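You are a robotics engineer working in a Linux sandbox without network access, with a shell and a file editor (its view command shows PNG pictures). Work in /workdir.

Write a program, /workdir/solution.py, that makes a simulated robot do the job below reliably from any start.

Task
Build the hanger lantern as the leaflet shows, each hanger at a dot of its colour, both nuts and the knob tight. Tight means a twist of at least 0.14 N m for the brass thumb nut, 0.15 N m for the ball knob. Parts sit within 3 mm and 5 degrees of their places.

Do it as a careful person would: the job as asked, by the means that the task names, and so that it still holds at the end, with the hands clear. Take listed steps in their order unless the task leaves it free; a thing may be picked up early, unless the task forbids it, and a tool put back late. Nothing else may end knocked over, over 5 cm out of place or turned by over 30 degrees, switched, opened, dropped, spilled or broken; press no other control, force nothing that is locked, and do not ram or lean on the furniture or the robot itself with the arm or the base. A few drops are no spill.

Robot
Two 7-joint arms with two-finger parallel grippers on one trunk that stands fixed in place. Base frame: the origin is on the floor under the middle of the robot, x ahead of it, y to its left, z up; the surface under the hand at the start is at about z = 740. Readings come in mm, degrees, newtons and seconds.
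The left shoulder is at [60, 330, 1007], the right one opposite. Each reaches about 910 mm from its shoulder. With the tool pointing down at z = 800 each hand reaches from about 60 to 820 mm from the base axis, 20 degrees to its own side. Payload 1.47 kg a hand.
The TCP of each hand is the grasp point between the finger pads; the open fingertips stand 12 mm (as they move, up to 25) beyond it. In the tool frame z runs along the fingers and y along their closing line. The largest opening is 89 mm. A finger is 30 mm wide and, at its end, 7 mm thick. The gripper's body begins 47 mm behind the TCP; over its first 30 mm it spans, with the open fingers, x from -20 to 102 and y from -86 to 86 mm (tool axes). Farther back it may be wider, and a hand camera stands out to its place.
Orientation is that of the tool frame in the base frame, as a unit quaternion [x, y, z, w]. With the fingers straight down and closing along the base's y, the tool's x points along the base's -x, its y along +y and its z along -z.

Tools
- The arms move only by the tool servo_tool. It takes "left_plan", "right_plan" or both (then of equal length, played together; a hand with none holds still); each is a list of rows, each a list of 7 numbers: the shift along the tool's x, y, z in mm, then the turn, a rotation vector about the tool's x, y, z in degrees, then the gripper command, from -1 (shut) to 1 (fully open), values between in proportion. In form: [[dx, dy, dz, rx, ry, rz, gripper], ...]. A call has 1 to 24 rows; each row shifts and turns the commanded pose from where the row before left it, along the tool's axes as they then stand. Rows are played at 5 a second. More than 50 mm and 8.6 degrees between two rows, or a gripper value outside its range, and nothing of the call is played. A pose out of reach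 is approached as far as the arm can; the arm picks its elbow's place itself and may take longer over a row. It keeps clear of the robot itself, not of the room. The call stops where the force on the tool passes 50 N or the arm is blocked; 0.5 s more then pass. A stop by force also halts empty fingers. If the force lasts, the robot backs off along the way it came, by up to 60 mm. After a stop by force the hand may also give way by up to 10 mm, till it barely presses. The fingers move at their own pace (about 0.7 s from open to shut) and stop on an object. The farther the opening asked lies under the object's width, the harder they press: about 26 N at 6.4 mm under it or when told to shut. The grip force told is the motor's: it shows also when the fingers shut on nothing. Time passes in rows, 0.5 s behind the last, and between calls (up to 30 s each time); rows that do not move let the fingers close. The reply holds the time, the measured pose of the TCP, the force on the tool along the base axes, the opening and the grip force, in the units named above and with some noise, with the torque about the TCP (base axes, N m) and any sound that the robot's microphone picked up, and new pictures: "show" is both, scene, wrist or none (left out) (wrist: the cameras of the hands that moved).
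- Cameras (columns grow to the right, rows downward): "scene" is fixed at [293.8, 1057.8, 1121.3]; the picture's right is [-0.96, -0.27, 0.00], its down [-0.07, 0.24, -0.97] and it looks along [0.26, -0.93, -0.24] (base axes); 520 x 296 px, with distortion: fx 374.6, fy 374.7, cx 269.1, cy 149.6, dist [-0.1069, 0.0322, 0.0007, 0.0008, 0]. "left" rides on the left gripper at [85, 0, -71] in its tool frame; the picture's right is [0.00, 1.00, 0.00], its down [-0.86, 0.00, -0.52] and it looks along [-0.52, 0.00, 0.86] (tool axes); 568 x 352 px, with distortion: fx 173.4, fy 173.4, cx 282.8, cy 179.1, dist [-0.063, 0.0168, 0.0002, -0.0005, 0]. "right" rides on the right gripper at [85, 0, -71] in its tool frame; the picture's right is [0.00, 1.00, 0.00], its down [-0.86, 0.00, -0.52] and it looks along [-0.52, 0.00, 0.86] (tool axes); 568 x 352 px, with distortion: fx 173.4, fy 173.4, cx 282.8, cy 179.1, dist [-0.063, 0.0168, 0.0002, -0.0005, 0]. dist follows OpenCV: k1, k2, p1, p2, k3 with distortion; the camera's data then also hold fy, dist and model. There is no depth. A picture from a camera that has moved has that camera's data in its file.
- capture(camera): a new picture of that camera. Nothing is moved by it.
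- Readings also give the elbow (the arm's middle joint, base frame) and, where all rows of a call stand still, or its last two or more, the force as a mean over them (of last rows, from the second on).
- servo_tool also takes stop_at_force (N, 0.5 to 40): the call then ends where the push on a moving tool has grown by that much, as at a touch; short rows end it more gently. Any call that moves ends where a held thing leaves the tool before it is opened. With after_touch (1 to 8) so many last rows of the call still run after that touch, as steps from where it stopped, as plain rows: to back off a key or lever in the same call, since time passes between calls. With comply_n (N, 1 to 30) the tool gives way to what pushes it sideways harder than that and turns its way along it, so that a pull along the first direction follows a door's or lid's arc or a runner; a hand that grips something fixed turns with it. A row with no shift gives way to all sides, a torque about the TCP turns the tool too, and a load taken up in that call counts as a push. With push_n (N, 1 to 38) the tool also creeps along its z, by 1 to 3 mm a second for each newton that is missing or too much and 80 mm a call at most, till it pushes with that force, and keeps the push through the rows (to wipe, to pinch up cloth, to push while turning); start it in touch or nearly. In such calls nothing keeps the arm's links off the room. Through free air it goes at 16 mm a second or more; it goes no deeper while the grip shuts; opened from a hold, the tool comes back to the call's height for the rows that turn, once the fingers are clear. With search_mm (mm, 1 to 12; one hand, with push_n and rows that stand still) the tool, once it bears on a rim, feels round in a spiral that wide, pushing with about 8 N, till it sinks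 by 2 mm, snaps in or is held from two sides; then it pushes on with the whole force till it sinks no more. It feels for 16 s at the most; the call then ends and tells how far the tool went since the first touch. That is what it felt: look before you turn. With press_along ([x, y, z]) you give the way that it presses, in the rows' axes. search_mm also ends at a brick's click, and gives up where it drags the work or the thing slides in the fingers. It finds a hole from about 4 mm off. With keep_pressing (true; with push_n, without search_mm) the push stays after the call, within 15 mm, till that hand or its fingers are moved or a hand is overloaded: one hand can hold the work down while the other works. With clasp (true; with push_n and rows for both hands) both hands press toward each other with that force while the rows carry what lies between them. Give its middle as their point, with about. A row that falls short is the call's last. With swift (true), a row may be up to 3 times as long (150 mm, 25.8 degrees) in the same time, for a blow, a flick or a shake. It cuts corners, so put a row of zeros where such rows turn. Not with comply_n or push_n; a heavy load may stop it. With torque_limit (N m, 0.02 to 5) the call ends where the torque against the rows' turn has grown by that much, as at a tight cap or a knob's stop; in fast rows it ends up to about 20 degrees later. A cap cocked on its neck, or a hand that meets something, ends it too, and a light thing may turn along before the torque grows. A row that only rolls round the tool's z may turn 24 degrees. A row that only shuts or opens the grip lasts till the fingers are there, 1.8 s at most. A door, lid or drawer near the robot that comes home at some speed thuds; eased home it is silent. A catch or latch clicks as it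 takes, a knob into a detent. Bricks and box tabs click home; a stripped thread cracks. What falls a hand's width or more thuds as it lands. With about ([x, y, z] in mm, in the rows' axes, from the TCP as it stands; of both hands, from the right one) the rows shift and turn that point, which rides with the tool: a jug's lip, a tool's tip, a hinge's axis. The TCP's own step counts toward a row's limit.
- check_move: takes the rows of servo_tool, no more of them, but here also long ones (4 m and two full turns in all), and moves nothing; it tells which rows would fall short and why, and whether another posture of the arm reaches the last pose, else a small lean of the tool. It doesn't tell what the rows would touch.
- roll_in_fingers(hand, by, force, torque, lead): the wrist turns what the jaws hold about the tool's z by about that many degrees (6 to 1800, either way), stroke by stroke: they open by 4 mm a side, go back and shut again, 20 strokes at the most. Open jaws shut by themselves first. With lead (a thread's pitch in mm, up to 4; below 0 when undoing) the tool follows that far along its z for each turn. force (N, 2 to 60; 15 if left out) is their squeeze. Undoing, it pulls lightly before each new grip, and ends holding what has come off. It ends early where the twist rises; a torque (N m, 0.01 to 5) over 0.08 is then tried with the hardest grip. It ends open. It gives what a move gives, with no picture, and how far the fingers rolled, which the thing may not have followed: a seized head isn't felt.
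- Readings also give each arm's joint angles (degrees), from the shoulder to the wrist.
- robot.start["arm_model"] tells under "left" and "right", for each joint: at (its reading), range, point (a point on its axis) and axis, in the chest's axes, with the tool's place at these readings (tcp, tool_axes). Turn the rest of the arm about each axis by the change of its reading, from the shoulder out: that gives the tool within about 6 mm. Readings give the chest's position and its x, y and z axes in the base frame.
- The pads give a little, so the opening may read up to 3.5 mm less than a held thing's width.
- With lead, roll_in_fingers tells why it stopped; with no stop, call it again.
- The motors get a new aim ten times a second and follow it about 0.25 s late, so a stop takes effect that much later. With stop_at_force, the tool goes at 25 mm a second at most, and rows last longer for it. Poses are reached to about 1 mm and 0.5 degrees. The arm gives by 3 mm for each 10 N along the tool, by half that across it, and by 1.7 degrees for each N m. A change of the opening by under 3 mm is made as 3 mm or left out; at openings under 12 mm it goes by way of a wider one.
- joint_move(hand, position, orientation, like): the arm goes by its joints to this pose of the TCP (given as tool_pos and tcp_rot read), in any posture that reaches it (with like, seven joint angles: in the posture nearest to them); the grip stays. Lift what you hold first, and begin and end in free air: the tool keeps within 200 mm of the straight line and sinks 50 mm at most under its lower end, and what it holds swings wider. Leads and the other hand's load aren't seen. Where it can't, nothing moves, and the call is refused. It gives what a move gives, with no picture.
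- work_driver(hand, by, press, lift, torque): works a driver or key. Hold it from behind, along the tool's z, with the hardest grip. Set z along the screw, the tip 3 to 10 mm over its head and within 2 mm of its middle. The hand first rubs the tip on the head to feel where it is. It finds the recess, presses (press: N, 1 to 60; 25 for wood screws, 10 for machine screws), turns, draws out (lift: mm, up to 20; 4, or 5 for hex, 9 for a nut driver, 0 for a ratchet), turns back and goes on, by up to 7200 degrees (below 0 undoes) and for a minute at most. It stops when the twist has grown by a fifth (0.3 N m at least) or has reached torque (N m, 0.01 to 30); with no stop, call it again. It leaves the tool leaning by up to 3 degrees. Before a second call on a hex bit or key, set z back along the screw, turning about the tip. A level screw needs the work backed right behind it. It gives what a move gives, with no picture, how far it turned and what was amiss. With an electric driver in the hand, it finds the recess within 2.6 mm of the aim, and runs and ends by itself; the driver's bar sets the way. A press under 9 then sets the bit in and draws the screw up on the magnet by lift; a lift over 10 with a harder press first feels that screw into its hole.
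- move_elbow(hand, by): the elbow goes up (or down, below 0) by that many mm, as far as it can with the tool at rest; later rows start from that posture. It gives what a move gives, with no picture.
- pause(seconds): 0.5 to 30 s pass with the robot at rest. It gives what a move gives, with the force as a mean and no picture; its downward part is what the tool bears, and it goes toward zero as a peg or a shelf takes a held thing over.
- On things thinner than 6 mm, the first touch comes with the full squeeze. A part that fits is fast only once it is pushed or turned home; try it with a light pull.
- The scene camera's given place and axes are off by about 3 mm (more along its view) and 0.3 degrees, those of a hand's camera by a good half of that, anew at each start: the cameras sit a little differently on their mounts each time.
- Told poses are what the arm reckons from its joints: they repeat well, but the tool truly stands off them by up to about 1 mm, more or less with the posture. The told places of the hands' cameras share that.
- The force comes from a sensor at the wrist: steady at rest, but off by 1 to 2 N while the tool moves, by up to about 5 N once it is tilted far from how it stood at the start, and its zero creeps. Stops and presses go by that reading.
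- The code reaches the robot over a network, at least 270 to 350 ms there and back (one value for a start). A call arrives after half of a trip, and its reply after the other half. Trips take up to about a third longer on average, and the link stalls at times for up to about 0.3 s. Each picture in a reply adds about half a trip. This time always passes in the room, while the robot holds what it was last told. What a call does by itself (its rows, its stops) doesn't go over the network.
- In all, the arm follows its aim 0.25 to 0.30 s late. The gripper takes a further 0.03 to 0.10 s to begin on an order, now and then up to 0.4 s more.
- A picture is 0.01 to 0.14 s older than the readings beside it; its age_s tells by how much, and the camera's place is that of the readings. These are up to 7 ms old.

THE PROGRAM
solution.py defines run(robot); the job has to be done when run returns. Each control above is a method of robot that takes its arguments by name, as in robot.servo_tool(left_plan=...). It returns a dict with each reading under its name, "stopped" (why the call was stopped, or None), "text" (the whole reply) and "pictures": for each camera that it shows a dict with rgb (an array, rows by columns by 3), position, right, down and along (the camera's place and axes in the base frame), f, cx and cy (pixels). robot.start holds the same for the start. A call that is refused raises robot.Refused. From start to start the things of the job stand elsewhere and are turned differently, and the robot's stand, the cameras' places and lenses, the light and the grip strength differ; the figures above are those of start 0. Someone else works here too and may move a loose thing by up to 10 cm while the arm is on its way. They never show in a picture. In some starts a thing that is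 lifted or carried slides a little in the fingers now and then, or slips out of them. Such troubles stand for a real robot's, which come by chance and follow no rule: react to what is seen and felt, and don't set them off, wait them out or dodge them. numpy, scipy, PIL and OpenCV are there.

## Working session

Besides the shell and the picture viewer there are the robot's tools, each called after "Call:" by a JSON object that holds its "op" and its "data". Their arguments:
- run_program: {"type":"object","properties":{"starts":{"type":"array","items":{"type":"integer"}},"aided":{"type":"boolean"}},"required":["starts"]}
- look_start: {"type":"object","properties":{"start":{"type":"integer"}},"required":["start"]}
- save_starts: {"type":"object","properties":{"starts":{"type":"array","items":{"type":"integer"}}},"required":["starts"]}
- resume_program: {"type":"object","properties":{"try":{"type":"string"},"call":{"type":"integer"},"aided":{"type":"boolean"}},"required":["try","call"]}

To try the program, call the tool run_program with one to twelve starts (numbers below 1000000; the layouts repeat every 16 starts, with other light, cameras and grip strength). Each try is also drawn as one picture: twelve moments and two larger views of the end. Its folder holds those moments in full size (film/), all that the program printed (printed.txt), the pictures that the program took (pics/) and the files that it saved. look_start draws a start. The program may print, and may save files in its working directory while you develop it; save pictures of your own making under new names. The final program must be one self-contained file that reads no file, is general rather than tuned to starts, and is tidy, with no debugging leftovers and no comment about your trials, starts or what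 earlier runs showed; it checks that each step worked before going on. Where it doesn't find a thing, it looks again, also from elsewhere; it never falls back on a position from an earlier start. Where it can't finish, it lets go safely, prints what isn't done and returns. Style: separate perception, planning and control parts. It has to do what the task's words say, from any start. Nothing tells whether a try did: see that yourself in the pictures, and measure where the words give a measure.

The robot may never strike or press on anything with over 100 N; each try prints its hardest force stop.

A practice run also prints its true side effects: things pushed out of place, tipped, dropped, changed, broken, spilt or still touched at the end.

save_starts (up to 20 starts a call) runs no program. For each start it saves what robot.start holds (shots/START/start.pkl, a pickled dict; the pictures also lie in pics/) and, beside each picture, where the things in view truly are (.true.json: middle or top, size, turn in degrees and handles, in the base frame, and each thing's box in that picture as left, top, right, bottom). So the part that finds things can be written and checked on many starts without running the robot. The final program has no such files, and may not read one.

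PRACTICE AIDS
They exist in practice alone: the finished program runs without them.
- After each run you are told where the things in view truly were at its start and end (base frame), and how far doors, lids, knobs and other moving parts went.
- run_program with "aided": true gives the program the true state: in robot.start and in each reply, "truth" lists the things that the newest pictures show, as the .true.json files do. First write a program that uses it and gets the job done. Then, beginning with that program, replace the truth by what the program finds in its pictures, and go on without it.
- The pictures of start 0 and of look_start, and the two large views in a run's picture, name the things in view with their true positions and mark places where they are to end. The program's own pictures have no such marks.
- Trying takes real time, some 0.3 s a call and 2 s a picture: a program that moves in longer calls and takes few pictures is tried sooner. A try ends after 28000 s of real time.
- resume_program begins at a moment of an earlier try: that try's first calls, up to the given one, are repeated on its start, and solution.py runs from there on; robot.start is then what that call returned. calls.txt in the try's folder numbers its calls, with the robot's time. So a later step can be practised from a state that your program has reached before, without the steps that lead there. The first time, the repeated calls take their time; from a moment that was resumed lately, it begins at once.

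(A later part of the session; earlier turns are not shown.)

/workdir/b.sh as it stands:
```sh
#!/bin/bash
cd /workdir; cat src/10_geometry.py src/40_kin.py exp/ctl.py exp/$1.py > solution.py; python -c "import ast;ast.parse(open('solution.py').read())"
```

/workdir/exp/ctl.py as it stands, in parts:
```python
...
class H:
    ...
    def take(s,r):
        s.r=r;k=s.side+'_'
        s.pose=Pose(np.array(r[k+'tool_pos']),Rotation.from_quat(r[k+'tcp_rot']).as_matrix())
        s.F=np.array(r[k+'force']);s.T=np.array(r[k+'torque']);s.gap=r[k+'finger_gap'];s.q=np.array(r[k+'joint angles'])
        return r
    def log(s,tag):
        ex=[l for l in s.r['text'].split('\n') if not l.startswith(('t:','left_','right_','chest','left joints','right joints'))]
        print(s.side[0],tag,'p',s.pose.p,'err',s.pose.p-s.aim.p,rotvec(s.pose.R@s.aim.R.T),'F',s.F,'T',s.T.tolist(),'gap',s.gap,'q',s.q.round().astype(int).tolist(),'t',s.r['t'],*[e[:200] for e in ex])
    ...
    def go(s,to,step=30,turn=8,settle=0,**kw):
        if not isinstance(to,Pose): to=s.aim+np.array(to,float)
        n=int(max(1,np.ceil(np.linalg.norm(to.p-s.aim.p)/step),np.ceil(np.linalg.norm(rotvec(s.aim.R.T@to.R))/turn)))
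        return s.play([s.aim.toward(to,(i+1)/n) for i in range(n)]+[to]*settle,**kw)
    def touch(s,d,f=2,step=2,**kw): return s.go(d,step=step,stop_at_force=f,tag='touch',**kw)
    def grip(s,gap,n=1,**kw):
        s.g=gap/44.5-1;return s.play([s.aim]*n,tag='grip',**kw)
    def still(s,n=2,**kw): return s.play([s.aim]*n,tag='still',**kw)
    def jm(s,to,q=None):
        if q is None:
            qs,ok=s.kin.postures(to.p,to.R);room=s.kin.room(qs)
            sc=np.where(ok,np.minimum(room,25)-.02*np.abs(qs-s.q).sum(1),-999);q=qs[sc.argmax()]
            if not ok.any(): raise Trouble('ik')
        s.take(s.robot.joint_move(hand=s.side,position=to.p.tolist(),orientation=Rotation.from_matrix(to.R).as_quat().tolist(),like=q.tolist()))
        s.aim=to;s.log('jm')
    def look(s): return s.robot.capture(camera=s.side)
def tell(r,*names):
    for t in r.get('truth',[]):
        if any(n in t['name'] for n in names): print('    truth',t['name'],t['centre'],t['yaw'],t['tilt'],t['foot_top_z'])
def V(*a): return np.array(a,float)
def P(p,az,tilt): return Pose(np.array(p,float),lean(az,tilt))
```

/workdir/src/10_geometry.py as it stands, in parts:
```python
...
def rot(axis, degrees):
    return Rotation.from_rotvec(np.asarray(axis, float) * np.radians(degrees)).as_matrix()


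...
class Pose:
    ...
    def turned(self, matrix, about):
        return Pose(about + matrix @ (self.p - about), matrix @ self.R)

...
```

Call:
{"op": "run_program", "data": {"starts": [0], "aided": true}}

```text
start 0: the program ran to its end; ended at 129 s after 59 calls; force stops 0; side effects: none; picture: runs/008_start0/film.png
truly, at the start (base frame, mm): battery candle middle [425.0, 74.0, 799.0], turned -23.0 degrees; frosted sleeve middle [667.0, 210.0, 816.0], turned -90.0 degrees; wooden bead middle [405.0, 138.0, 757.0], turned 82.0 degrees; wooden bead middle [381.0, 244.0, 757.0], turned -171.0 degrees; slotted disc middle [434.0, 399.0, 790.0], turned -18.0 degrees; yellow hanger middle [453.0, -220.0, 877.0], turned 0.0 degrees; teal hanger middle [453.0, -275.0, 877.0], turned 0.0 degrees; yellow hanger middle [453.0, -330.0, 877.0], turned 0.0 degrees; teal hanger middle [453.0, -385.0, 877.0], turned 0.0 degrees; yellow hanger middle [593.0, -220.0, 877.0], turned 0.0 degrees; teal hanger middle [593.0, -275.0, 877.0], turned 0.0 degrees; yellow hanger middle [593.0, -330.0, 877.0], turned 0.0 degrees; teal hanger middle [593.0, -385.0, 877.0], turned 0.0 degrees; tin lid middle [642.0, 353.0, 766.0], turned -90.0 degrees; brass thumb nut middle [506.0, 222.0, 755.0], turned 137.0 degrees; brass thumb nut middle [464.0, 144.0, 755.0], turned -61.0 degrees
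truly, at the end (base frame, mm): battery candle middle [568.0, 4.0, 815.0], turned -24.0 degrees; frosted sleeve middle [567.0, 4.0, 838.0], turned -112.0 degrees; wooden bead middle [568.0, -41.0, 963.0], turned 82.0 degrees; wooden bead middle [568.0, 51.0, 963.0], turned -171.0 degrees; slotted disc middle [434.0, 399.0, 790.0], turned -18.0 degrees; yellow hanger middle [453.0, -220.0, 877.0], turned 0.0 degrees; teal hanger middle [453.0, -275.0, 877.0], turned 0.0 degrees; yellow hanger middle [453.0, -330.0, 877.0], turned 0.0 degrees; teal hanger middle [453.0, -385.0, 877.0], turned 0.0 degrees; yellow hanger middle [593.0, -220.0, 877.0], turned 0.0 degrees; teal hanger middle [593.0, -275.0, 877.0], turned 0.0 degrees; yellow hanger middle [593.0, -330.0, 877.0], turned 0.0 degrees; teal hanger middle [593.0, -385.0, 877.0], turned 0.0 degrees; tin lid middle [642.0, 353.0, 766.0], turned -90.0 degrees; brass thumb nut middle [506.0, 222.0, 755.0], turned 137.0 degrees; brass thumb nut middle [464.0, 144.0, 755.0], turned -61.0 degrees
0.  -0.1] F [-0.2 -0.1 -0.1] T [0.02, -0.05, 0.0] gap 34.8 q [16, -16, 0, 154, 0, 43, -10] t 105.3
l go p [380.9 243.9 805.9] err [-0.1 -0.1 -0.1] [ 0.2  0.1 -0.1] F [-0.3 -0.2 -0.1] T [0.03, -0.06, 0.0] gap 34.8 q [15, -8, 0, 156, 0, 32, -10] t 106.6
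l go p [381.2 243.8 775.7] err [ 0.2 -0.2 -0.3] [ 0.2  0.1 -0.1] F [-0.7 -0.6  0.2] T [0.1, -0.12, 0.0] gap 34.8 q [15, -2, 0, 157, 0, 25, -10] t 108.4
l grip p [381.1 243.9 775.8] err [ 0.1 -0.1 -0.2] [ 0.2  0.1 -0.1] F [-0.2 -0.3  0.1] T [0.04, -0.04, 0.0] gap 20.3 q [15, -2, 0, 157, 0, 25, -10] t 110.0
l go p [380.3 244.1 876.3] err [-0.7  0.1  0.3] [ 0.2 -0.  -0.2] F [-0.1 -0.4  0.4] T [0.07, -0.03, -0.01] gap 20.3 q [15, -19, 0, 152, 0, 47, -10] t 111.6
    truth wooden bead [568.0, -41.0, 963.0] 82.0 0 [955.0, 971.0]
    truth wooden bead [380.0, 245.0, 857.0] -171.0 0 [849.0, 865.0]
l go p [ 380.7  244.3 1036. ] err [-0.3  0.3  0. ] [ 0.1  0.1 -0.2] F [-0.5 -0.1 -0.4] T [0.03, -0.09, -0.01] gap 20.3 q [15, -29, 0, 132, 0, 76, -10] t 113.8
l jm p [ 567.3   49.6 1025.8] err [ 0.  -0.7 -0.2] [ 0.1  0.1 -0.2] F [-0.2 -0.2 -0.2] T [0.03, -0.04, 0.0] gap 20.3 q [28, 21, 2, 80, -1, 79, 4] t 116.1
l still p [ 567.2   50.  1026. ] err [-0.1 -0.3  0. ] [ 0.1  0.1 -0.2] F [-0.6 -0.3  0. ] T [0.05, -0.11, 0.0] gap 20.3 q [28, 21, 2, 80, -1, 79, 4] t 117.3
    truth wooden bead [568.0, -41.0, 963.0] 82.0 0 [955.0, 971.0]
    truth wooden bead [568.0, 51.0, 1007.0] -171.0 0 [999.0, 1015.0]
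l touch p [567.1  50.  982.1] err [-0.2 -0.3 -0. ] [ 0.1  0.1 -0.2] F [-0.4 -0.3  0.6] T [0.06, -0.07, 0.0] gap 20.3 q [28, 21, 2, 87, -1, 72, 4] t 123.3 stopped in row 24 (left hand): the force on the tool changed by as much as was asked; the commanded pose now lies on the row's line, as far along as the tool got
    truth wooden bead [568.0, -41.0, 963.0] 82.0 0 [955.0, 971.0]
    truth wooden bead [568.0, 51.0, 963.0] -171.0 0 [955.0, 971.0]
l grip p [567.1  50.  982.1] err [-0.2 -0.3 -0. ] [ 0.1  0.1 -0.2] F [-0.3 -0.1  0.1] T [0.03, -0.06, 0.0] gap 29.6 q [28, 21, 2, 87, -1, 72, 4] t 124.6
l go p [ 566.6   50.2 1042.1] err [-0.7 -0.1 -0. ] [ 0.1  0.1 -0.2] F [-0.2 -0.2 -0.3] T [0.04, -0.05, -0.01] gap 29.6 q [27, 21, 2, 78, -1, 82, 4] t 126.3
    truth wooden bead [568.0, -41.0, 963.0] 82.0 0 [955.0, 971.0]
    truth wooden bead [568.0, 51.0, 963.0] -171.0 0 [955.0, 971.0]
l jm p [ 449.6  150.3 1050. ] err [-0.4  0.3  0. ] [ 0.1 -0.  -0.2] F [-0.4 -0.3 -0.1] T [0.06, -0.08, 0.0] gap 29.6 q [24, -10, 0, 114, 0, 76, 0] t 128.6
```

```bash
cd /workdir; cut -c1-215 runs/008_start0/printed.txt | grep -v "^l go" | head -52
```

```text
r jm p [ 380.2 -230.3 1119.8] err [ 0.2 -0.3 -0.2] [0. 0. 0.] F [-0.2  0.   0. ] T [-0.01, -0.03, 0.01] gap 88.7 q [18, -26, 0, 117, 0, 89, -2] t 3.7
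l jm p [ 449.9  150.2 1100.3] err [-0.1  0.2  0.3] [-0.2 -0.   0.1] F [-0.7  0.  -0.3] T [-0.01, -0.11, 0.0] gap 88.7 q [22, -18, 2, 116, 2, 72, -7] t 7.5
l jm p [379.7  73.6 917.5] err [ 0.1 -0.4  0.1] [0.2 0.1 0.2] F [-0.9 -0.9 -0.4] T [0.1, -0.14, 0.09] gap 88.7 q [47, -19, 2, 155, -72, 33, 108] t 10.8
l grip p [380.   73.8 917.6] err [ 0.4 -0.2  0.2] [0.1 0.2 0.3] F [-0.9 -0.9 -0.4] T [0.1, -0.13, 0.1] gap 62.1 q [47, -19, 2, 155, -72, 33, 108] t 12.2
l grip p [415.3  74.  821.7] err [ 0.3  0.  -0.3] [0.1 0.1 0.3] F [-1.  -1.   0.1] T [0.12, -0.11, 0.1] gap 44.7 q [42, 3, 2, 148, -102, 30, 137] t 17.6
    truth battery candle [424.0, 74.0, 859.0] -23.0 0 [809.0, 909.0]
l jm p [487.3   4.2 879.6] err [ 0.  -0.1 -0.4] [0.2 0.1 0.2] F [-1.  -1.2 -1.2] T [0.12, -0.14, 0.12] gap 44.7 q [41, 9, 2, 131, -82, 30, 115] t 21.1
    truth battery candle [567.0, 5.0, 842.0] -24.0 0 [792.0, 892.0]
l touch p [557.5   4.5 837.9] err [ 0.2  0.2 -0. ] [-0.2 -0.  -0.2] F [-0.7 -1.1  0. ] T [0.14, -0.09, 0.11] gap 44.7 q [37, 22, -1, 119, -91, 24, 119] t 28.9 stopped in row 16 (left hand): the force on the tool cha
    truth battery candle [568.0, 5.0, 815.0] -24.0 0 [765.0, 865.0]
l grip p [557.5   4.7 837.8] err [ 0.2  0.4 -0.1] [-0.2 -0.  -0.2] F [-1.2 -1.1 -0.2] T [0.12, -0.16, 0.11] gap 50.8 q [37, 22, -1, 119, -91, 24, 119] t 30.9
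    truth battery candle [568.0, 4.0, 815.0] -24.0 0 [765.0, 865.0]
l jm p [ 480.   199.8 1000.4] err [ 0.  -0.2  0.4] [ 0.1  0.1 -0.1] F [-0.7 -1.2 -0.3] T [0.11, -0.1, 0.11] gap 50.8 q [33, -24, 0, 151, -84, 44, 114] t 37.0
l jm p [584.3 175.7 934.7] err [ 0.2 -0.8 -0.3] [-0.1 -0.1  0.3] F [-1.1 -1.6 -0.1] T [0.07, -0.07, 0.14] gap 50.8 q [31, 10, 4, 136, -112, 62, 147] t 38.7
l grip p [584.4 177.  935. ] err [0.3 0.5 0. ] [-0.1 -0.   0.1] F [-0.9 -1.4  0.1] T [0.05, -0.04, 0.14] gap 71.9 q [31, 10, 4, 136, -112, 62, 147] t 40.8
l grip p [649.1 203.1 865.3] err [0.1 0.4 0.3] [-0.  -0.1  0.2] F [-1.  -1.4 -0.2] T [0.06, -0.08, 0.13] gap 57.7 q [28, 26, -2, 125, -122, 60, 156] t 46.2
    truth frosted sleeve [667.0, 210.0, 946.0] -90.0 0 [879.0, 1014.0]
l jm p [ 489.9  149.9 1000.3] err [-0.1 -0.1  0.3] [-0.1 -0.2  0.2] F [-0.9 -1.5 -0.3] T [0.06, -0.06, 0.19] gap 57.7 q [40, -16, 1, 153, -111, 55, 140] t 50.5
l jm p [477.9   4.7 999.9] err [ 0.   0.4 -0.1] [0.  0.1 0.2] F [-1.  -1.5 -0.3] T [0.06, -0.07, 0.21] gap 57.7 q [46, -2, 10, 139, -107, 58, 138] t 52.6
l still p [477.9   4.7 999.9] err [ 0.   0.4 -0.1] [0.  0.1 0.3] F [-0.8 -1.7 -0.4] T [0.06, -0.08, 0.23] gap 57.7 q [46, -2, 10, 139, -107, 58, 138] t 54.5
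    truth frosted sleeve [498.0, 5.0, 951.0] -112.0 0 [883.0, 1019.0]
    truth frosted sleeve [568.0, 4.0, 951.0] -112.0 0 [883.0, 1019.0]
l touch p [547.3   4.  904.5] err [-0.6 -0.3 -0.5] [ 0.1  0.  -0.1] F [-1.2 -1.8 -0.4] T [0.07, -0.08, 0.26] gap 57.7 q [42, 18, 7, 130, -122, 60, 151] t 62.0
l still p [547.4   4.2 904.7] err [-0.5 -0.1 -0.3] [ 0.1  0.  -0.1] F [-0.9 -1.9 -0.3] T [0.07, -0.06, 0.28] gap 57.7 q [42, 18, 7, 130, -122, 60, 151] t 63.1
    truth frosted sleeve [567.0, 4.0, 856.0] -112.0 0 [788.0, 923.0]
l touch p [547.2   4.4 887.5] err [-0.7  0.1 -0. ] [ 0.1  0.  -0.1] F [-1.2 -1.8  0.2] T [0.04, -0.14, 0.24] gap 57.7 q [42, 21, 7, 130, -123, 61, 153] t 66.4 stopped in row 11 (left hand): the force on the tool cha
    truth frosted sleeve [567.0, 4.0, 839.0] -112.0 0 [771.0, 906.0]
l grip p [547.2   4.5 887.5] err [-0.7  0.2 -0. ] [ 0.1  0.  -0.1] F [-1.1 -1.6 -0.2] T [0.06, -0.11, 0.22] gap 62.3 q [42, 21, 7, 130, -123, 61, 153] t 68.0
    truth battery candle [567.0, 4.0, 815.0] -24.0 0 [765.0, 865.0]
    truth frosted sleeve [567.0, 4.0, 838.0] -112.0 0 [771.0, 906.0]
l jm p [ 479.9  120.1 1080.3] err [-0.1  0.1  0.3] [ 0.1 -0.1  0.1] F [-0.6 -0.5  0. ] T [0.07, -0.1, 0.01] gap 62.3 q [28, -10, -1, 112, -1, 68, 2] t 75.7
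l jm p [404.7 138.1 856.3] err [-0.3  0.1  0.3] [ 0.2 -0.  -0.2] F [-0.1  0.  -0.4] T [0.01, -0.04, 0.0] gap 62.3 q [28, -4, 2, 142, 0, 43, 4] t 77.3
l grip p [404.6 138.1 856.3] err [-0.4  0.1  0.3] [ 0.2 -0.  -0.2] F [-0.2  0.2  0. ] T [-0.02, -0.05, -0.01] gap 34.5 q [28, -4, 2, 142, 0, 43, 4] t 78.8
l grip p [405.  137.9 775.9] err [ 0.  -0.1 -0.1] [ 0.2 -0.  -0.1] F [-0.3 -0.1  0.3] T [0.02, -0.07, 0.01] gap 20.9 q [27, 8, 2, 145, -1, 28, 5] t 83.5
    truth wooden bead [405.0, 139.0, 857.0] 82.0 0 [849.0, 865.0]
    truth wooden bead [381.0, 244.0, 757.0] -171.0 0 [749.0, 765.0]
l jm p [ 567.   -42.4 1026.2] err [-0.3 -0.7  0.2] [ 0.1  0.1 -0.3] F [-0.1 -0.1 -0.2] T [0.03, -0.02, 0.0] gap 20.9 q [34, 34, 4, 61, -2, 86, 12] t 89.6
l still p [ 567.1  -41.9 1026.4] err [-0.2 -0.2  0.4] [ 0.1  0.1 -0.3] F [-0.1 -0.2 -0.1] T [0.03, -0.04, 0.0] gap 20.9 q [34, 34, 4, 61, -2, 86, 12] t 90.9
    truth wooden bead [568.0, -41.0, 1007.0] 82.0 0 [999.0, 1016.0]
    truth wooden bead [381.0, 244.0, 757.0] -171.0 0 [749.0, 765.0]
l touch p [567.2 -42.  981.8] err [-0.1 -0.3 -0. ] [ 0.1  0.1 -0.2] F [-0.2 -0.1  0.9] T [0.04, -0.03, 0.0] gap 20.9 q [36, 33, 0, 70, 0, 78, 11] t 96.8 stopped in row 24 (left hand): the force on the tool changed b
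    truth wooden bead [568.0, -41.0, 963.0] 82.0 0 [955.0, 971.0]
    truth wooden bead [381.0, 244.0, 757.0] -171.0 0 [749.0, 765.0]
l grip p [567.2 -42.  981.7] err [-0.1 -0.3 -0.1] [ 0.1  0.1 -0.2] F [-0.2 -0.2  0.3] T [0.04, -0.05, -0.01] gap 29.6 q [36, 33, 0, 70, 0, 78, 11] t 98.1
    truth wooden bead [568.0, -41.0, 963.0] 82.0 0 [955.0, 971.0]
    truth wooden bead [381.0, 244.0, 757.0] -171.0 0 [749.0, 765.0]
l jm p [ 450.1  150.5 1050.2] err [0.1 0.5 0.2] [ 0.1 -0.1 -0.2] F [-0.2 -0.4  0. ] T [0.07, -0.04, 0.0] gap 29.6 q [28, -10, -3, 114, -1, 76, 0] t 102.2
l jm p [380.6 244.2 855.2] err [-0.4  0.2 -0.8] [ 0.1  0.1 -0.1] F [-0.3 -0.4  0. ] T [0.08, -0.07, 0.0] gap 29.6 q [16, -16, 0, 154, 0, 42, -10] t 104.1
l grip p [381.  244.  856.5] err [0.  0.  0.5] [ 0.2 -0.  -0.1] F [-0.2 -0.1 -0.1] T [0.02, -0.05, 0.0] gap 34.8 q [16, -16, 0, 154, 0, 43, -10] t 105.3
l grip p [381.1 243.9 775.8] err [ 0.1 -0.1 -0.2] [ 0.2  0.1 -0.1] F [-0.2 -0.3  0.1] T [0.04, -0.04, 0.0] gap 20.3 q [15, -2, 0, 157, 0, 25, -10] t 110.0
    truth wooden bead [568.0, -41.0, 963.0] 82.0 0 [955.0, 971.0]
    truth wooden bead [380.0, 245.0, 857.0] -171.0 0 [849.0, 865.0]
```

View /workdir/runs/008_start0/film.png

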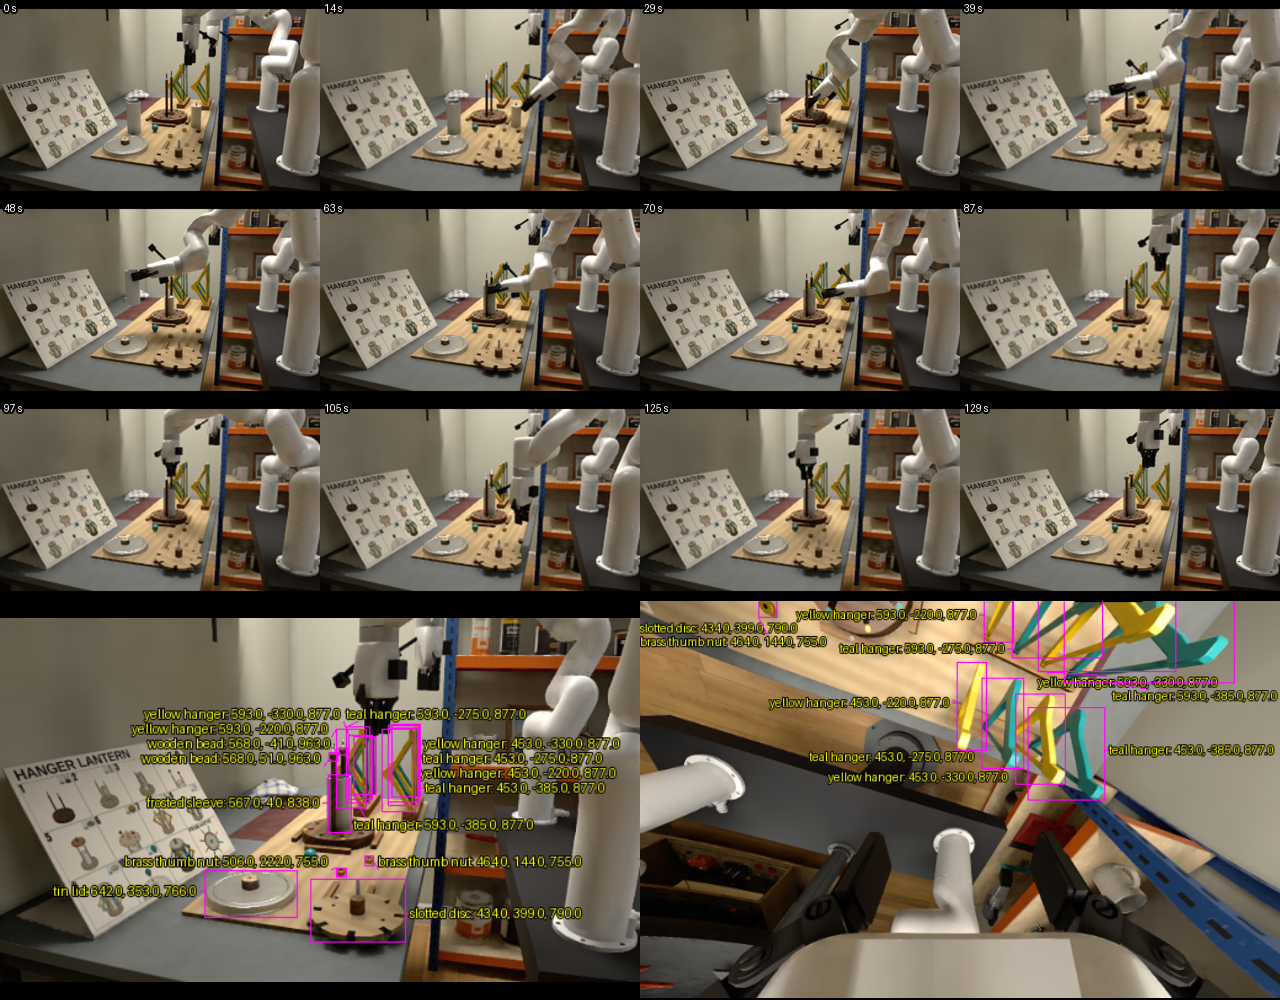

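```bash
cd /workdir
cat > exp/e2.py <<'E'
B=V(567.5,4.5,0)
def run(robot):
    L=H(robot,'left',gap=30);R=H(robot,'right')
    g=P([434,399,793],50,0)
    L.jm(g+110*Z);L.grip(37);L.go(g+60*Z,show='wrist');L.go(g,step=15,settle=1,show='wrist');L.grip(0)
    tell(L.go(100*Z,show='wrist'),'disc');L.go(V(0,-50,150))
    g=P(B+[0,0,1040],-22,0)
    L.jm(g+10*Z);tell(L.go(g,settle=2,show='both'),'disc')
    tell(L.touch(-45*Z,show='both'),'disc')
    L.grip(33);tell(L.go(60*Z,step=15,show='both'),'disc')
    L.jm(P([450,150,1050],-25,0))
    az=0
    g=P([506,222,749+1.5+25],az,0)
    L.jm(g+80*Z);L.grip(35);L.go(g+30*Z,show='wrist');L.go(g,step=10,settle=1,show='wrist');L.grip(0)
    tell(L.go(100*Z,show='wrist'),'nut')
    g=P(B+[0,46,991+27+10],90,0)
    L.go(V(0,0,170));L.jm(g+15*Z);tell(L.go(g,settle=2,show='both'),'nut')
    tell(L.touch(-30*Z,step=1,show='both'),'nut')
    for i in range(3):
        r=L.take(robot.roll_in_fingers(hand='left',by=360,force=15,torque=0.07,lead=1.0));L.aim=L.pose;L.g=L.gap/44.5-1;L.log('roll')
        tell(L.look(),'nut')
E
./b.sh e2
```

```text
(no output)
```

Call:
{"op": "resume_program", "data": {"try": "008_start0", "call": 59, "aided": true}}

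```text
start 0: the program ran to its end; ended at 250 s after 29 calls; force stops 0; side effects: none; picture: runs/009_start0/film.png
truly, at the start (base frame, mm): battery candle middle [425.0, 74.0, 799.0], turned -23.0 degrees; frosted sleeve middle [667.0, 210.0, 816.0], turned -90.0 degrees; wooden bead middle [405.0, 138.0, 757.0], turned 82.0 degrees; wooden bead middle [381.0, 244.0, 757.0], turned -171.0 degrees; slotted disc middle [434.0, 399.0, 790.0], turned -18.0 degrees; yellow hanger middle [453.0, -220.0, 877.0], turned 0.0 degrees; teal hanger middle [453.0, -275.0, 877.0], turned 0.0 degrees; yellow hanger middle [453.0, -330.0, 877.0], turned 0.0 degrees; teal hanger middle [453.0, -385.0, 877.0], turned 0.0 degrees; yellow hanger middle [593.0, -220.0, 877.0], turned 0.0 degrees; teal hanger middle [593.0, -275.0, 877.0], turned 0.0 degrees; yellow hanger middle [593.0, -330.0, 877.0], turned 0.0 degrees; teal hanger middle [593.0, -385.0, 877.0], turned 0.0 degrees; tin lid middle [642.0, 353.0, 766.0], turned -90.0 degrees; brass thumb nut middle [506.0, 222.0, 755.0], turned 137.0 degrees; brass thumb nut middle [464.0, 144.0, 755.0], turned -61.0 degrees
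truly, at the end (base frame, mm): frosted sleeve middle [567.0, 6.0, 838.0], turned -113.0 degrees; wooden bead middle [569.0, 52.0, 963.0], turned -172.0 degrees; slotted disc middle [568.0, 6.0, 1004.0], turned -90.0 degrees; yellow hanger middle [453.0, -220.0, 877.0], turned 0.0 degrees; teal hanger middle [453.0, -275.0, 877.0], turned 0.0 degrees; yellow hanger middle [453.0, -330.0, 877.0], turned 0.0 degrees; teal hanger middle [453.0, -385.0, 877.0], turned 0.0 degrees; yellow hanger middle [593.0, -220.0, 877.0], turned 0.0 degrees; teal hanger middle [593.0, -275.0, 877.0], turned 0.0 degrees; yellow hanger middle [593.0, -330.0, 877.0], turned 0.0 degrees; teal hanger middle [593.0, -385.0, 877.0], turned 0.0 degrees; tin lid middle [642.0, 353.0, 766.0], turned -90.0 degrees; brass thumb nut middle [568.0, 52.0, 990.0], turned -109.0 degrees; brass thumb nut middle [464.0, 144.0, 755.0], turned -61.0 degrees; ball knob middle [585.0, 178.0, 764.0], turned 95.0 degrees; lantern base middle [568.0, 6.0, 870.0], turned -91.0 degrees
, 14] t 160.9
l grip p [505.8 221.8 775.5] err [-0.2 -0.2  0. ] [ 0.  -0.1  0. ] F [-0.7 -0.2  0.4] T [0.06, -0.12, 0.02] gap 20.0 q [13, 17, 1, 131, 0, 32, 14] t 162.5
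l go p [505.6 222.  876. ] err [-0.4  0.   0.5] [ 0.  -0.1 -0.1] F [-0.6 -0.2 -0.3] T [0.04, -0.11, 0.0] gap 20.0 q [13, 5, 1, 127, 0, 48, 14] t 164.1
    truth brass thumb nut [506.0, 223.0, 855.0] 137.0 0 [849.0, 861.0]
    truth brass thumb nut [464.0, 144.0, 755.0] -61.0 0 [749.0, 761.0]
l go p [ 506.1  222.1 1045.7] err [0.1 0.1 0.2] [-0.1 -0.1 -0.1] F [-0.3 -0.5  0.1] T [0.09, -0.07, 0.0] gap 20.0 q [12, -4, 1, 109, 0, 75, 13] t 166.3
l jm p [ 568.1   50.4 1042.8] err [ 0.6 -0.1 -0.2] [-0.1 -0.1  0.2] F [-0.6  0.  -0.1] T [0.01, -0.11, 0.0] gap 20.0 q [29, 21, 0, 77, 0, 82, 119] t 169.4
l go p [ 567.4   50.5 1028. ] err [-0.1  0.   0. ] [-0.2  0.   0.2] F [-0.5 -0.4 -0.2] T [0.06, -0.1, 0.01] gap 20.0 q [29, 20, 0, 80, 0, 79, 119] t 170.9
    truth brass thumb nut [568.0, 51.0, 1007.0] -133.0 0 [1001.0, 1013.0]
    truth brass thumb nut [464.0, 144.0, 755.0] -61.0 0 [749.0, 761.0]
l touch p [ 567.5   50.3 1015.8] err [ 0.  -0.2 -0. ] [-0.2  0.   0.2] F [-0.7 -0.3 -0.1] T [0.04, -0.08, 0.01] gap 20.0 q [29, 21, 0, 82, 0, 77, 119] t 174.9 stopped in row 14 (left hand): the force on the tool changed by as much as was asked; the commanded pose now lies on the row's line, as far along as the tool got
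    truth brass thumb nut [568.0, 51.0, 995.0] -133.0 0 [989.0, 1001.0]
    truth brass thumb nut [464.0, 144.0, 755.0] -61.0 0 [749.0, 761.0]
l roll p [ 567.3   51.4 1015.6] err [0. 0. 0.] [0. 0. 0.] F [-0.2 -0.2  0.1] T [0.04, -0.05, 0.0] gap 30.7 q [12, 21, 22, 83, -8, 77, -57] t 194.0 fingers rolled: 360.0 strokes: 3
    truth brass thumb nut [568.0, 51.0, 992.0] -111.0 0 [986.0, 998.0]
    truth brass thumb nut [464.0, 144.0, 755.0] -61.0 0 [749.0, 761.0]
l roll p [ 567.4   51.2 1014.7] err [0. 0. 0.] [0. 0. 0.] F [-0.2 -0.3 -0.1] T [0.06, -0.04, 0.01] gap 29.6 q [12, 21, 21, 83, -8, 76, -57] t 222.4 fingers rolled: 360.0 strokes: 4
    truth brass thumb nut [568.0, 52.0, 991.0] -110.0 0 [985.0, 997.0]
    truth brass thumb nut [464.0, 144.0, 755.0] -61.0 0 [749.0, 761.0]
l roll p [ 567.1   50.8 1014. ] err [0. 0. 0.] [0. 0. 0.] F [-0.8 -0.1 -0.1] T [0.03, -0.13, 0.0] gap 29.6 q [12, 21, 20, 84, -7, 76, -57] t 249.8 fingers rolled: 360.0 strokes: 4
    truth brass thumb nut [568.0, 52.0, 990.0] -109.0 0 [984.0, 996.0]
    truth brass thumb nut [464.0, 144.0, 755.0] -61.0 0 [749.0, 761.0]
```

```bash
cd /workdir; grep -E "touch|disc" runs/009_start0/printed.txt | cut -c1-200 | head; tail -5 runs/009_start0/calls.txt | cut -c1-200
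cat > exp/e3.py <<'E'
B=V(567.5,4.5,0)
def run(robot):
    L=H(robot,'left',gap=30);R=H(robot,'right')
    c=V(567.6,51.0,0)
    L.go(V(0,0,40));z=984+26.5
    L.jm(P(c+(z+40)*Z,140,0));L.go(P(c+z*Z,140,0),settle=1)
    def rows(deg,dz,gap,n): return [[0,0,dz/n,0,0,deg/n,gap/44.5-1]]*n
    for i in range(20):
        plan=rows(0,0,0,1)+rows(120,1/3,0,5)+rows(0,0,0,1)+rows(0,0,28,1)+rows(-120,0,28,5)+rows(0,0,28,1)
        r=L.take(robot.servo_tool(left_plan=plan,torque_limit=0.06));L.aim=L.aim-Z/3;L.log('stroke')
        if i%3==0 or r['stopped']: tell(L.look(),'nut','base')
        if r['stopped']: break
    L.aim=L.pose;L.g=-1
    for i in range(14):
        L.go(L.aim.turned(rot(Z,-4),L.aim.p),settle=2,tag='tight')
        if abs(L.T[2])>.3:break
    tell(L.look(),'nut','base')
    L.grip(30);tell(L.go(50*Z,show='both'),'nut','base','disc')
E
./b.sh e3
```

```text
    truth slotted disc [433.0, 399.0, 889.0] -18.0 0 [856.0, 923.0]
    truth slotted disc [568.0, 5.0, 1036.0] -90.0 0 [1003.0, 1070.0]
l touch p [ 567.8    4.4 1007.6] err [ 0.3 -0.1 -0. ] [0.  0.  0.1] F [-0.5 -0.4  0.2] T [0.03, -0.06, 0.01] gap 24.1 q [32, 26, 1, 75, 0, 78, 11] t 148.7 stopped in row 19 (left hand): the force on t
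    truth slotted disc [568.0, 5.0, 1004.0] -90.0 0 [971.0, 1037.0]
    truth slotted disc [568.0, 5.0, 1004.0] -90.0 0 [971.0, 1037.0]
l touch p [ 567.5   50.3 1015.8] err [ 0.  -0.2 -0. ] [-0.2  0.   0.2] F [-0.7 -0.3 -0.1] T [0.04, -0.08, 0.01] gap 20.0 q [29, 21, 0, 82, 0, 77, 119] t 174.9 stopped in row 14 (left hand): the force 
84 194.3 s capture
85 222.4 s roll_in_fingers
86 222.7 s capture
87 249.8 s roll_in_fingers
88 250.2 s capture
```

Call:
{"op": "resume_program", "data": {"try": "009_start0", "call": 88, "aided": true}}

```text
start 0: the program ran to its end; ended at 319 s after 32 calls; force stops 0; side effects: none; picture: runs/010_start0/film.png
truly, at the start (base frame, mm): battery candle middle [425.0, 74.0, 799.0], turned -23.0 degrees; frosted sleeve middle [667.0, 210.0, 816.0], turned -90.0 degrees; wooden bead middle [405.0, 138.0, 757.0], turned 82.0 degrees; wooden bead middle [381.0, 244.0, 757.0], turned -171.0 degrees; slotted disc middle [434.0, 399.0, 790.0], turned -18.0 degrees; yellow hanger middle [453.0, -220.0, 877.0], turned 0.0 degrees; teal hanger middle [453.0, -275.0, 877.0], turned 0.0 degrees; yellow hanger middle [453.0, -330.0, 877.0], turned 0.0 degrees; teal hanger middle [453.0, -385.0, 877.0], turned 0.0 degrees; yellow hanger middle [593.0, -220.0, 877.0], turned 0.0 degrees; teal hanger middle [593.0, -275.0, 877.0], turned 0.0 degrees; yellow hanger middle [593.0, -330.0, 877.0], turned 0.0 degrees; teal hanger middle [593.0, -385.0, 877.0], turned 0.0 degrees; tin lid middle [642.0, 353.0, 766.0], turned -90.0 degrees; brass thumb nut middle [506.0, 222.0, 755.0], turned 137.0 degrees; brass thumb nut middle [464.0, 144.0, 755.0], turned -61.0 degrees
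truly, at the end (base frame, mm): frosted sleeve middle [567.0, 6.0, 838.0], turned -113.0 degrees; wooden bead middle [568.0, 52.0, 963.0], turned -172.0 degrees; slotted disc middle [568.0, 7.0, 1004.0], turned -90.0 degrees; yellow hanger middle [453.0, -220.0, 877.0], turned 0.0 degrees; teal hanger middle [453.0, -275.0, 877.0], turned 0.0 degrees; yellow hanger middle [453.0, -330.0, 877.0], turned 0.0 degrees; teal hanger middle [453.0, -385.0, 877.0], turned 0.0 degrees; yellow hanger middle [593.0, -220.0, 877.0], turned 0.0 degrees; teal hanger middle [593.0, -275.0, 877.0], turned 0.0 degrees; yellow hanger middle [593.0, -330.0, 877.0], turned 0.0 degrees; teal hanger middle [593.0, -385.0, 877.0], turned 0.0 degrees; tin lid middle [642.0, 353.0, 766.0], turned -90.0 degrees; brass thumb nut middle [568.0, 52.0, 987.0], turned 41.0 degrees; brass thumb nut middle [464.0, 144.0, 755.0], turned -61.0 degrees; ball knob middle [585.0, 178.0, 764.0], turned 95.0 degrees; lantern base middle [567.0, 6.0, 870.0], turned -90.0 degrees
2, 84, -1, 75, 123] t 299.7
l tight p [ 567.    50.7 1006.5] err [-0.2  0.  -0.1] [ 0.  -0.   0.1] F [-0.8 -0.3 -0.3] T [0.05, -0.11, 0.0] gap 19.7 q [26, 20, 3, 84, -1, 75, 119] t 301.2
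l tight p [ 567.    50.7 1006.5] err [-0.2  0.  -0.1] [ 0.  -0.   0.3] F [-0.6 -0.1 -0.3] T [0.05, -0.11, 0.02] gap 19.7 q [26, 20, 4, 84, -1, 75, 115] t 302.6
l tight p [ 566.9   50.8 1006.5] err [-0.3  0.1 -0.1] [ 0.  -0.2  0.3] F [-0.9  0.2 -0.3] T [0.03, -0.13, 0.0] gap 19.7 q [26, 20, 4, 84, -2, 75, 111] t 304.1
l tight p [ 566.9   50.8 1006.5] err [-0.3  0.1 -0.1] [ 0.  -0.2  0.1] F [-0.5 -0.5 -0.1] T [0.05, -0.08, 0.02] gap 19.7 q [25, 20, 4, 84, -2, 75, 107] t 305.5
l tight p [ 566.9   50.8 1006.5] err [-0.3  0.1 -0.1] [-0.1 -0.1  0.3] F [-0.4 -0.3 -0.2] T [0.08, -0.08, 0.02] gap 19.7 q [25, 20, 5, 84, -2, 75, 104] t 307.0
l tight p [ 566.9   50.9 1006.5] err [-0.3  0.2 -0.1] [-0.1 -0.1  0.1] F [-0.9  0.1  0.2] T [0.05, -0.12, 0.02] gap 19.7 q [24, 20, 5, 84, -2, 75, 99] t 308.4
l tight p [ 566.9   50.9 1006.5] err [-0.3  0.2 -0.1] [-0.1 -0.1  0.1] F [-0.8  0.2 -0.3] T [0.03, -0.13, -0.02] gap 19.7 q [24, 20, 6, 84, -2, 75, 96] t 309.9
l tight p [ 566.8   50.9 1006.5] err [-0.4  0.2 -0.1] [-0.1 -0.1 -0.1] F [-0.7 -0.2 -0.1] T [0.05, -0.1, 0.0] gap 19.7 q [24, 20, 6, 84, -2, 75, 92] t 311.3
l tight p [ 566.8   51.  1006.4] err [-0.4  0.3 -0.2] [-0.1 -0.1  0.2] F [ 0.  -0.1 -0.1] T [0.03, -0.04, 0.0] gap 19.7 q [23, 20, 7, 84, -2, 75, 88] t 312.8
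l tight p [ 566.8   51.  1006.4] err [-0.4  0.3 -0.2] [-0.1 -0.1  0.1] F [-0.6 -0.3 -0.5] T [0.08, -0.1, 0.01] gap 19.7 q [23, 20, 7, 84, -2, 75, 84] t 314.2
l tight p [ 566.8   51.  1006.4] err [-0.4  0.3 -0.2] [-0.2 -0.2  0.4] F [-0.7 -0.2 -0.3] T [0.06, -0.08, 0.01] gap 19.7 q [22, 20, 8, 84, -3, 75, 80] t 315.7
    truth brass thumb nut [568.0, 52.0, 987.0] 41.0 0 [981.0, 993.0]
    truth brass thumb nut [464.0, 144.0, 755.0] -61.0 0 [749.0, 761.0]
l grip p [ 566.8   51.  1006.5] err [-0.4  0.3 -0.1] [-0.2 -0.   0.4] F [-0.3  0.  -0.2] T [0.01, -0.07, 0.0] gap 29.6 q [22, 20, 8, 84, -3, 75, 80] t 317.4
l go p [ 567.3   50.7 1057.1] err [0.1 0.  0.5] [-0.2 -0.2  0.3] F [-0.9 -0.3 -0.2] T [0.07, -0.15, 0.0] gap 29.6 q [23, 21, 8, 75, -3, 84, 80] t 318.8
    truth slotted disc [568.0, 7.0, 1004.0] -90.0 0 [971.0, 1037.0]
    truth brass thumb nut [568.0, 52.0, 987.0] 41.0 0 [981.0, 993.0]
    truth brass thumb nut [464.0, 144.0, 755.0] -61.0 0 [749.0, 761.0]
    truth lantern base [567.0, 6.0, 870.0] -90.0 0 [749.0, 991.0]
```

```bash
cd /workdir; cut -c1-260 runs/010_start0/printed.txt
```

```text
l go p [ 566.2   50.8 1054.1] err [-1.1  0.1  0.2] [0. 0. 0.] F [-0.4 -0.2 -0.3] T [0.04, -0.09, 0.0] gap 29.6 q [13, 21, 21, 77, -7, 82, -57] t 251.6
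l jm p [ 567.3   50.8 1050.2] err [-0.3 -0.2 -0.3] [0.2 0.2 0. ] F [-0.1 -0.2 -0.1] T [0.04, -0.03, 0.0] gap 29.6 q [30, 21, -1, 76, 0, 83, 169] t 257.0
l go p [ 567.4   50.8 1010.6] err [-0.2 -0.2  0.1] [0.2 0.2 0. ] F [-0.2  0.  -0.1] T [0.02, -0.05, 0.0] gap 29.6 q [30, 21, -1, 83, 0, 77, 169] t 258.5
l stroke p [ 567.7   50.6 1010.1] err [ 0.1 -0.4 -0.1] [0.  0.1 0.2] F [-0.3 -0.2 -0.5] T [0.05, -0.07, 0.01] gap 27.5 q [31, 21, -2, 83, 1, 76, 168] t 263.4
    truth brass thumb nut [568.0, 52.0, 989.0] 132.0 0 [983.0, 995.0]
    truth brass thumb nut [464.0, 144.0, 755.0] -61.0 0 [749.0, 761.0]
l stroke p [ 567.2   50.9 1009.6] err [-0.4 -0.1 -0.2] [-0.1  0.1  0. ] F [-0.4 -0.3 -0.3] T [0.05, -0.08, 0.01] gap 28.1 q [32, 21, -4, 83, 2, 76, 168] t 268.7
l stroke p [ 568.1   51.  1009.3] err [ 0.5  0.  -0.2] [-0.   0.3  0.1] F [-0.5  0.1 -0.2] T [0.01, -0.1, 0.01] gap 28.1 q [30, 21, -2, 83, 1, 77, 168] t 273.4
l stroke p [ 567.3   50.9 1008.8] err [-0.3 -0.1 -0.4] [-0.1  0.   0.1] F [-0.1  0.3 -0.2] T [-0.04, -0.04, 0.0] gap 27.5 q [31, 21, -3, 83, 1, 76, 168] t 278.0
    truth brass thumb nut [568.0, 52.0, 988.0] 132.0 0 [982.0, 994.0]
    truth brass thumb nut [464.0, 144.0, 755.0] -61.0 0 [749.0, 761.0]
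l stroke p [ 567.1   50.8 1008.4] err [-0.5 -0.2 -0.4] [0.  0.1 0. ] F [-0.3  0.   0. ] T [0.02, -0.07, 0.0] gap 28.1 q [32, 21, -4, 83, 1, 76, 168] t 283.3
l stroke p [ 567.4   51.3 1007.1] err [-0.2  0.3 -1.4] [0.  0.1 0.2] F [-0.5  0.  -0.2] T [0.01, -0.09, 0.0] gap 28.7 q [30, 21, -2, 84, 1, 76, 169] t 288.2
l stroke p [ 567.3   50.5 1006.7] err [-0.3 -0.5 -1.5] [0.1 0.1 0. ] F [-0.9  0.  -0.2] T [0.02, -0.15, -0.01] gap 28.4 q [31, 21, -3, 84, 1, 76, 168] t 292.6
    truth brass thumb nut [568.0, 52.0, 987.0] 132.0 0 [981.0, 993.0]
    truth brass thumb nut [464.0, 144.0, 755.0] -61.0 0 [749.0, 761.0]
l stroke p [ 567.2   50.7 1006.6] err [-0.4 -0.3 -1.2] [  0.1  -0.1 -34.7] F [-0.7  0.1 -0.4] T [0.02, -0.09, 0.02] gap 19.7 q [28, 20, 1, 84, 0, 76, 134] t 294.9 stopped in row 4 (left hand): the torque grew by the amount asked; the commanded pose is now the 
    truth brass thumb nut [568.0, 52.0, 987.0] 97.0 0 [981.0, 993.0]
    truth brass thumb nut [464.0, 144.0, 755.0] -61.0 0 [749.0, 761.0]
l tight p [ 567.1   50.7 1006.6] err [-0.1  0.   0. ] [0.1 0.1 0. ] F [-0.4 -0.1  0. ] T [0.08, -0.09, 0.0] gap 19.7 q [28, 20, 2, 84, -1, 76, 131] t 296.8
l tight p [ 567.1   50.7 1006.6] err [-0.1  0.   0. ] [0.  0.  0.3] F [-0.6  0.2 -0.1] T [0.02, -0.11, 0.02] gap 19.7 q [27, 20, 2, 84, -1, 76, 127] t 298.2
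l tight p [ 567.    50.7 1006.6] err [-0.2  0.   0. ] [ 0. -0.  0.] F [-0.1 -0.2 -0.3] T [-0.01, 0.0, 0.01] gap 19.7 q [27, 20, 2, 84, -1, 75, 123] t 299.7
l tight p [ 567.    50.7 1006.5] err [-0.2  0.  -0.1] [ 0.  -0.   0.1] F [-0.8 -0.3 -0.3] T [0.05, -0.11, 0.0] gap 19.7 q [26, 20, 3, 84, -1, 75, 119] t 301.2
l tight p [ 567.    50.7 1006.5] err [-0.2  0.  -0.1] [ 0.  -0.   0.3] F [-0.6 -0.1 -0.3] T [0.05, -0.11, 0.02] gap 19.7 q [26, 20, 4, 84, -1, 75, 115] t 302.6
l tight p [ 566.9   50.8 1006.5] err [-0.3  0.1 -0.1] [ 0.  -0.2  0.3] F [-0.9  0.2 -0.3] T [0.03, -0.13, 0.0] gap 19.7 q [26, 20, 4, 84, -2, 75, 111] t 304.1
l tight p [ 566.9   50.8 1006.5] err [-0.3  0.1 -0.1] [ 0.  -0.2  0.1] F [-0.5 -0.5 -0.1] T [0.05, -0.08, 0.02] gap 19.7 q [25, 20, 4, 84, -2, 75, 107] t 305.5
l tight p [ 566.9   50.8 1006.5] err [-0.3  0.1 -0.1] [-0.1 -0.1  0.3] F [-0.4 -0.3 -0.2] T [0.08, -0.08, 0.02] gap 19.7 q [25, 20, 5, 84, -2, 75, 104] t 307.0
l tight p [ 566.9   50.9 1006.5] err [-0.3  0.2 -0.1] [-0.1 -0.1  0.1] F [-0.9  0.1  0.2] T [0.05, -0.12, 0.02] gap 19.7 q [24, 20, 5, 84, -2, 75, 99] t 308.4
l tight p [ 566.9   50.9 1006.5] err [-0.3  0.2 -0.1] [-0.1 -0.1  0.1] F [-0.8  0.2 -0.3] T [0.03, -0.13, -0.02] gap 19.7 q [24, 20, 6, 84, -2, 75, 96] t 309.9
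l tight p [ 566.8   50.9 1006.5] err [-0.4  0.2 -0.1] [-0.1 -0.1 -0.1] F [-0.7 -0.2 -0.1] T [0.05, -0.1, 0.0] gap 19.7 q [24, 20, 6, 84, -2, 75, 92] t 311.3
l tight p [ 566.8   51.  1006.4] err [-0.4  0.3 -0.2] [-0.1 -0.1  0.2] F [ 0.  -0.1 -0.1] T [0.03, -0.04, 0.0] gap 19.7 q [23, 20, 7, 84, -2, 75, 88] t 312.8
l tight p [ 566.8   51.  1006.4] err [-0.4  0.3 -0.2] [-0.1 -0.1  0.1] F [-0.6 -0.3 -0.5] T [0.08, -0.1, 0.01] gap 19.7 q [23, 20, 7, 84, -2, 75, 84] t 314.2
l tight p [ 566.8   51.  1006.4] err [-0.4  0.3 -0.2] [-0.2 -0.2  0.4] F [-0.7 -0.2 -0.3] T [0.06, -0.08, 0.01] gap 19.7 q [22, 20, 8, 84, -3, 75, 80] t 315.7
    truth brass thumb nut [568.0, 52.0, 987.0] 41.0 0 [981.0, 993.0]
    truth brass thumb nut [464.0, 144.0, 755.0] -61.0 0 [749.0, 761.0]
l grip p [ 566.8   51.  1006.5] err [-0.4  0.3 -0.1] [-0.2 -0.   0.4] F [-0.3  0.  -0.2] T [0.01, -0.07, 0.0] gap 29.6 q [22, 20, 8, 84, -3, 75, 80] t 317.4
l go p [ 567.3   50.7 1057.1] err [0.1 0.  0.5] [-0.2 -0.2  0.3] F [-0.9 -0.3 -0.2] T [0.07, -0.15, 0.0] gap 29.6 q [23, 21, 8, 75, -3, 84, 80] t 318.8
    truth slotted disc [568.0, 7.0, 1004.0] -90.0 0 [971.0, 1037.0]
    truth brass thumb nut [568.0, 52.0, 987.0] 41.0 0 [981.0, 993.0]
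    truth brass thumb nut [464.0, 144.0, 755.0] -61.0 0 [749.0, 761.0]
    truth lantern base [567.0, 6.0, 870.0] -90.0 0 [749.0, 991.0]
```

```bash
cd /workdir
cat > exp/e3.py <<'E'
import time
B=V(567.5,4.5,0)
def run(robot):
    L=H(robot,'left',gap=30);R=H(robot,'right')
    c=V(567.6,51.0,0)
    L.go(V(0,0,40));z=984+27
    L.jm(P(c+(z+40)*Z,140,0));L.go(P(c+z*Z,140,0),settle=1)
    def rows(deg,dz,gap,n): return [[0,0,dz/n,0,0,deg/n,gap/44.5-1]]*n
    t0=time.time()
    for i in range(20):
        plan=rows(0,0,14,1)+rows(120,1/3,14,5)+rows(0,0,14,1)+rows(0,0,26,1)+rows(-120,0,26,5)
        r=L.take(robot.servo_tool(left_plan=plan,torque_limit=0.11));L.aim=L.aim-Z/3;L.log('stroke')
        if r['stopped']: tell(L.look(),'nut','base');break
    print('real',time.time()-t0)
    L.aim=L.pose;L.g=-1
    L.still(3)
    L.go(L.aim.turned(rot(Z,8),L.aim.p),settle=2,tag='back')
    for i in range(24):
        L.go(L.aim.turned(rot(Z,-3),L.aim.p),settle=3,tag='tight')
        if abs(L.T[2])>.3:break
    tell(L.look(),'nut','base')
    L.grip(30);tell(L.go(50*Z,show='both'),'nut','base','disc')
E
./b.sh e3
```

```text
(no output)
```

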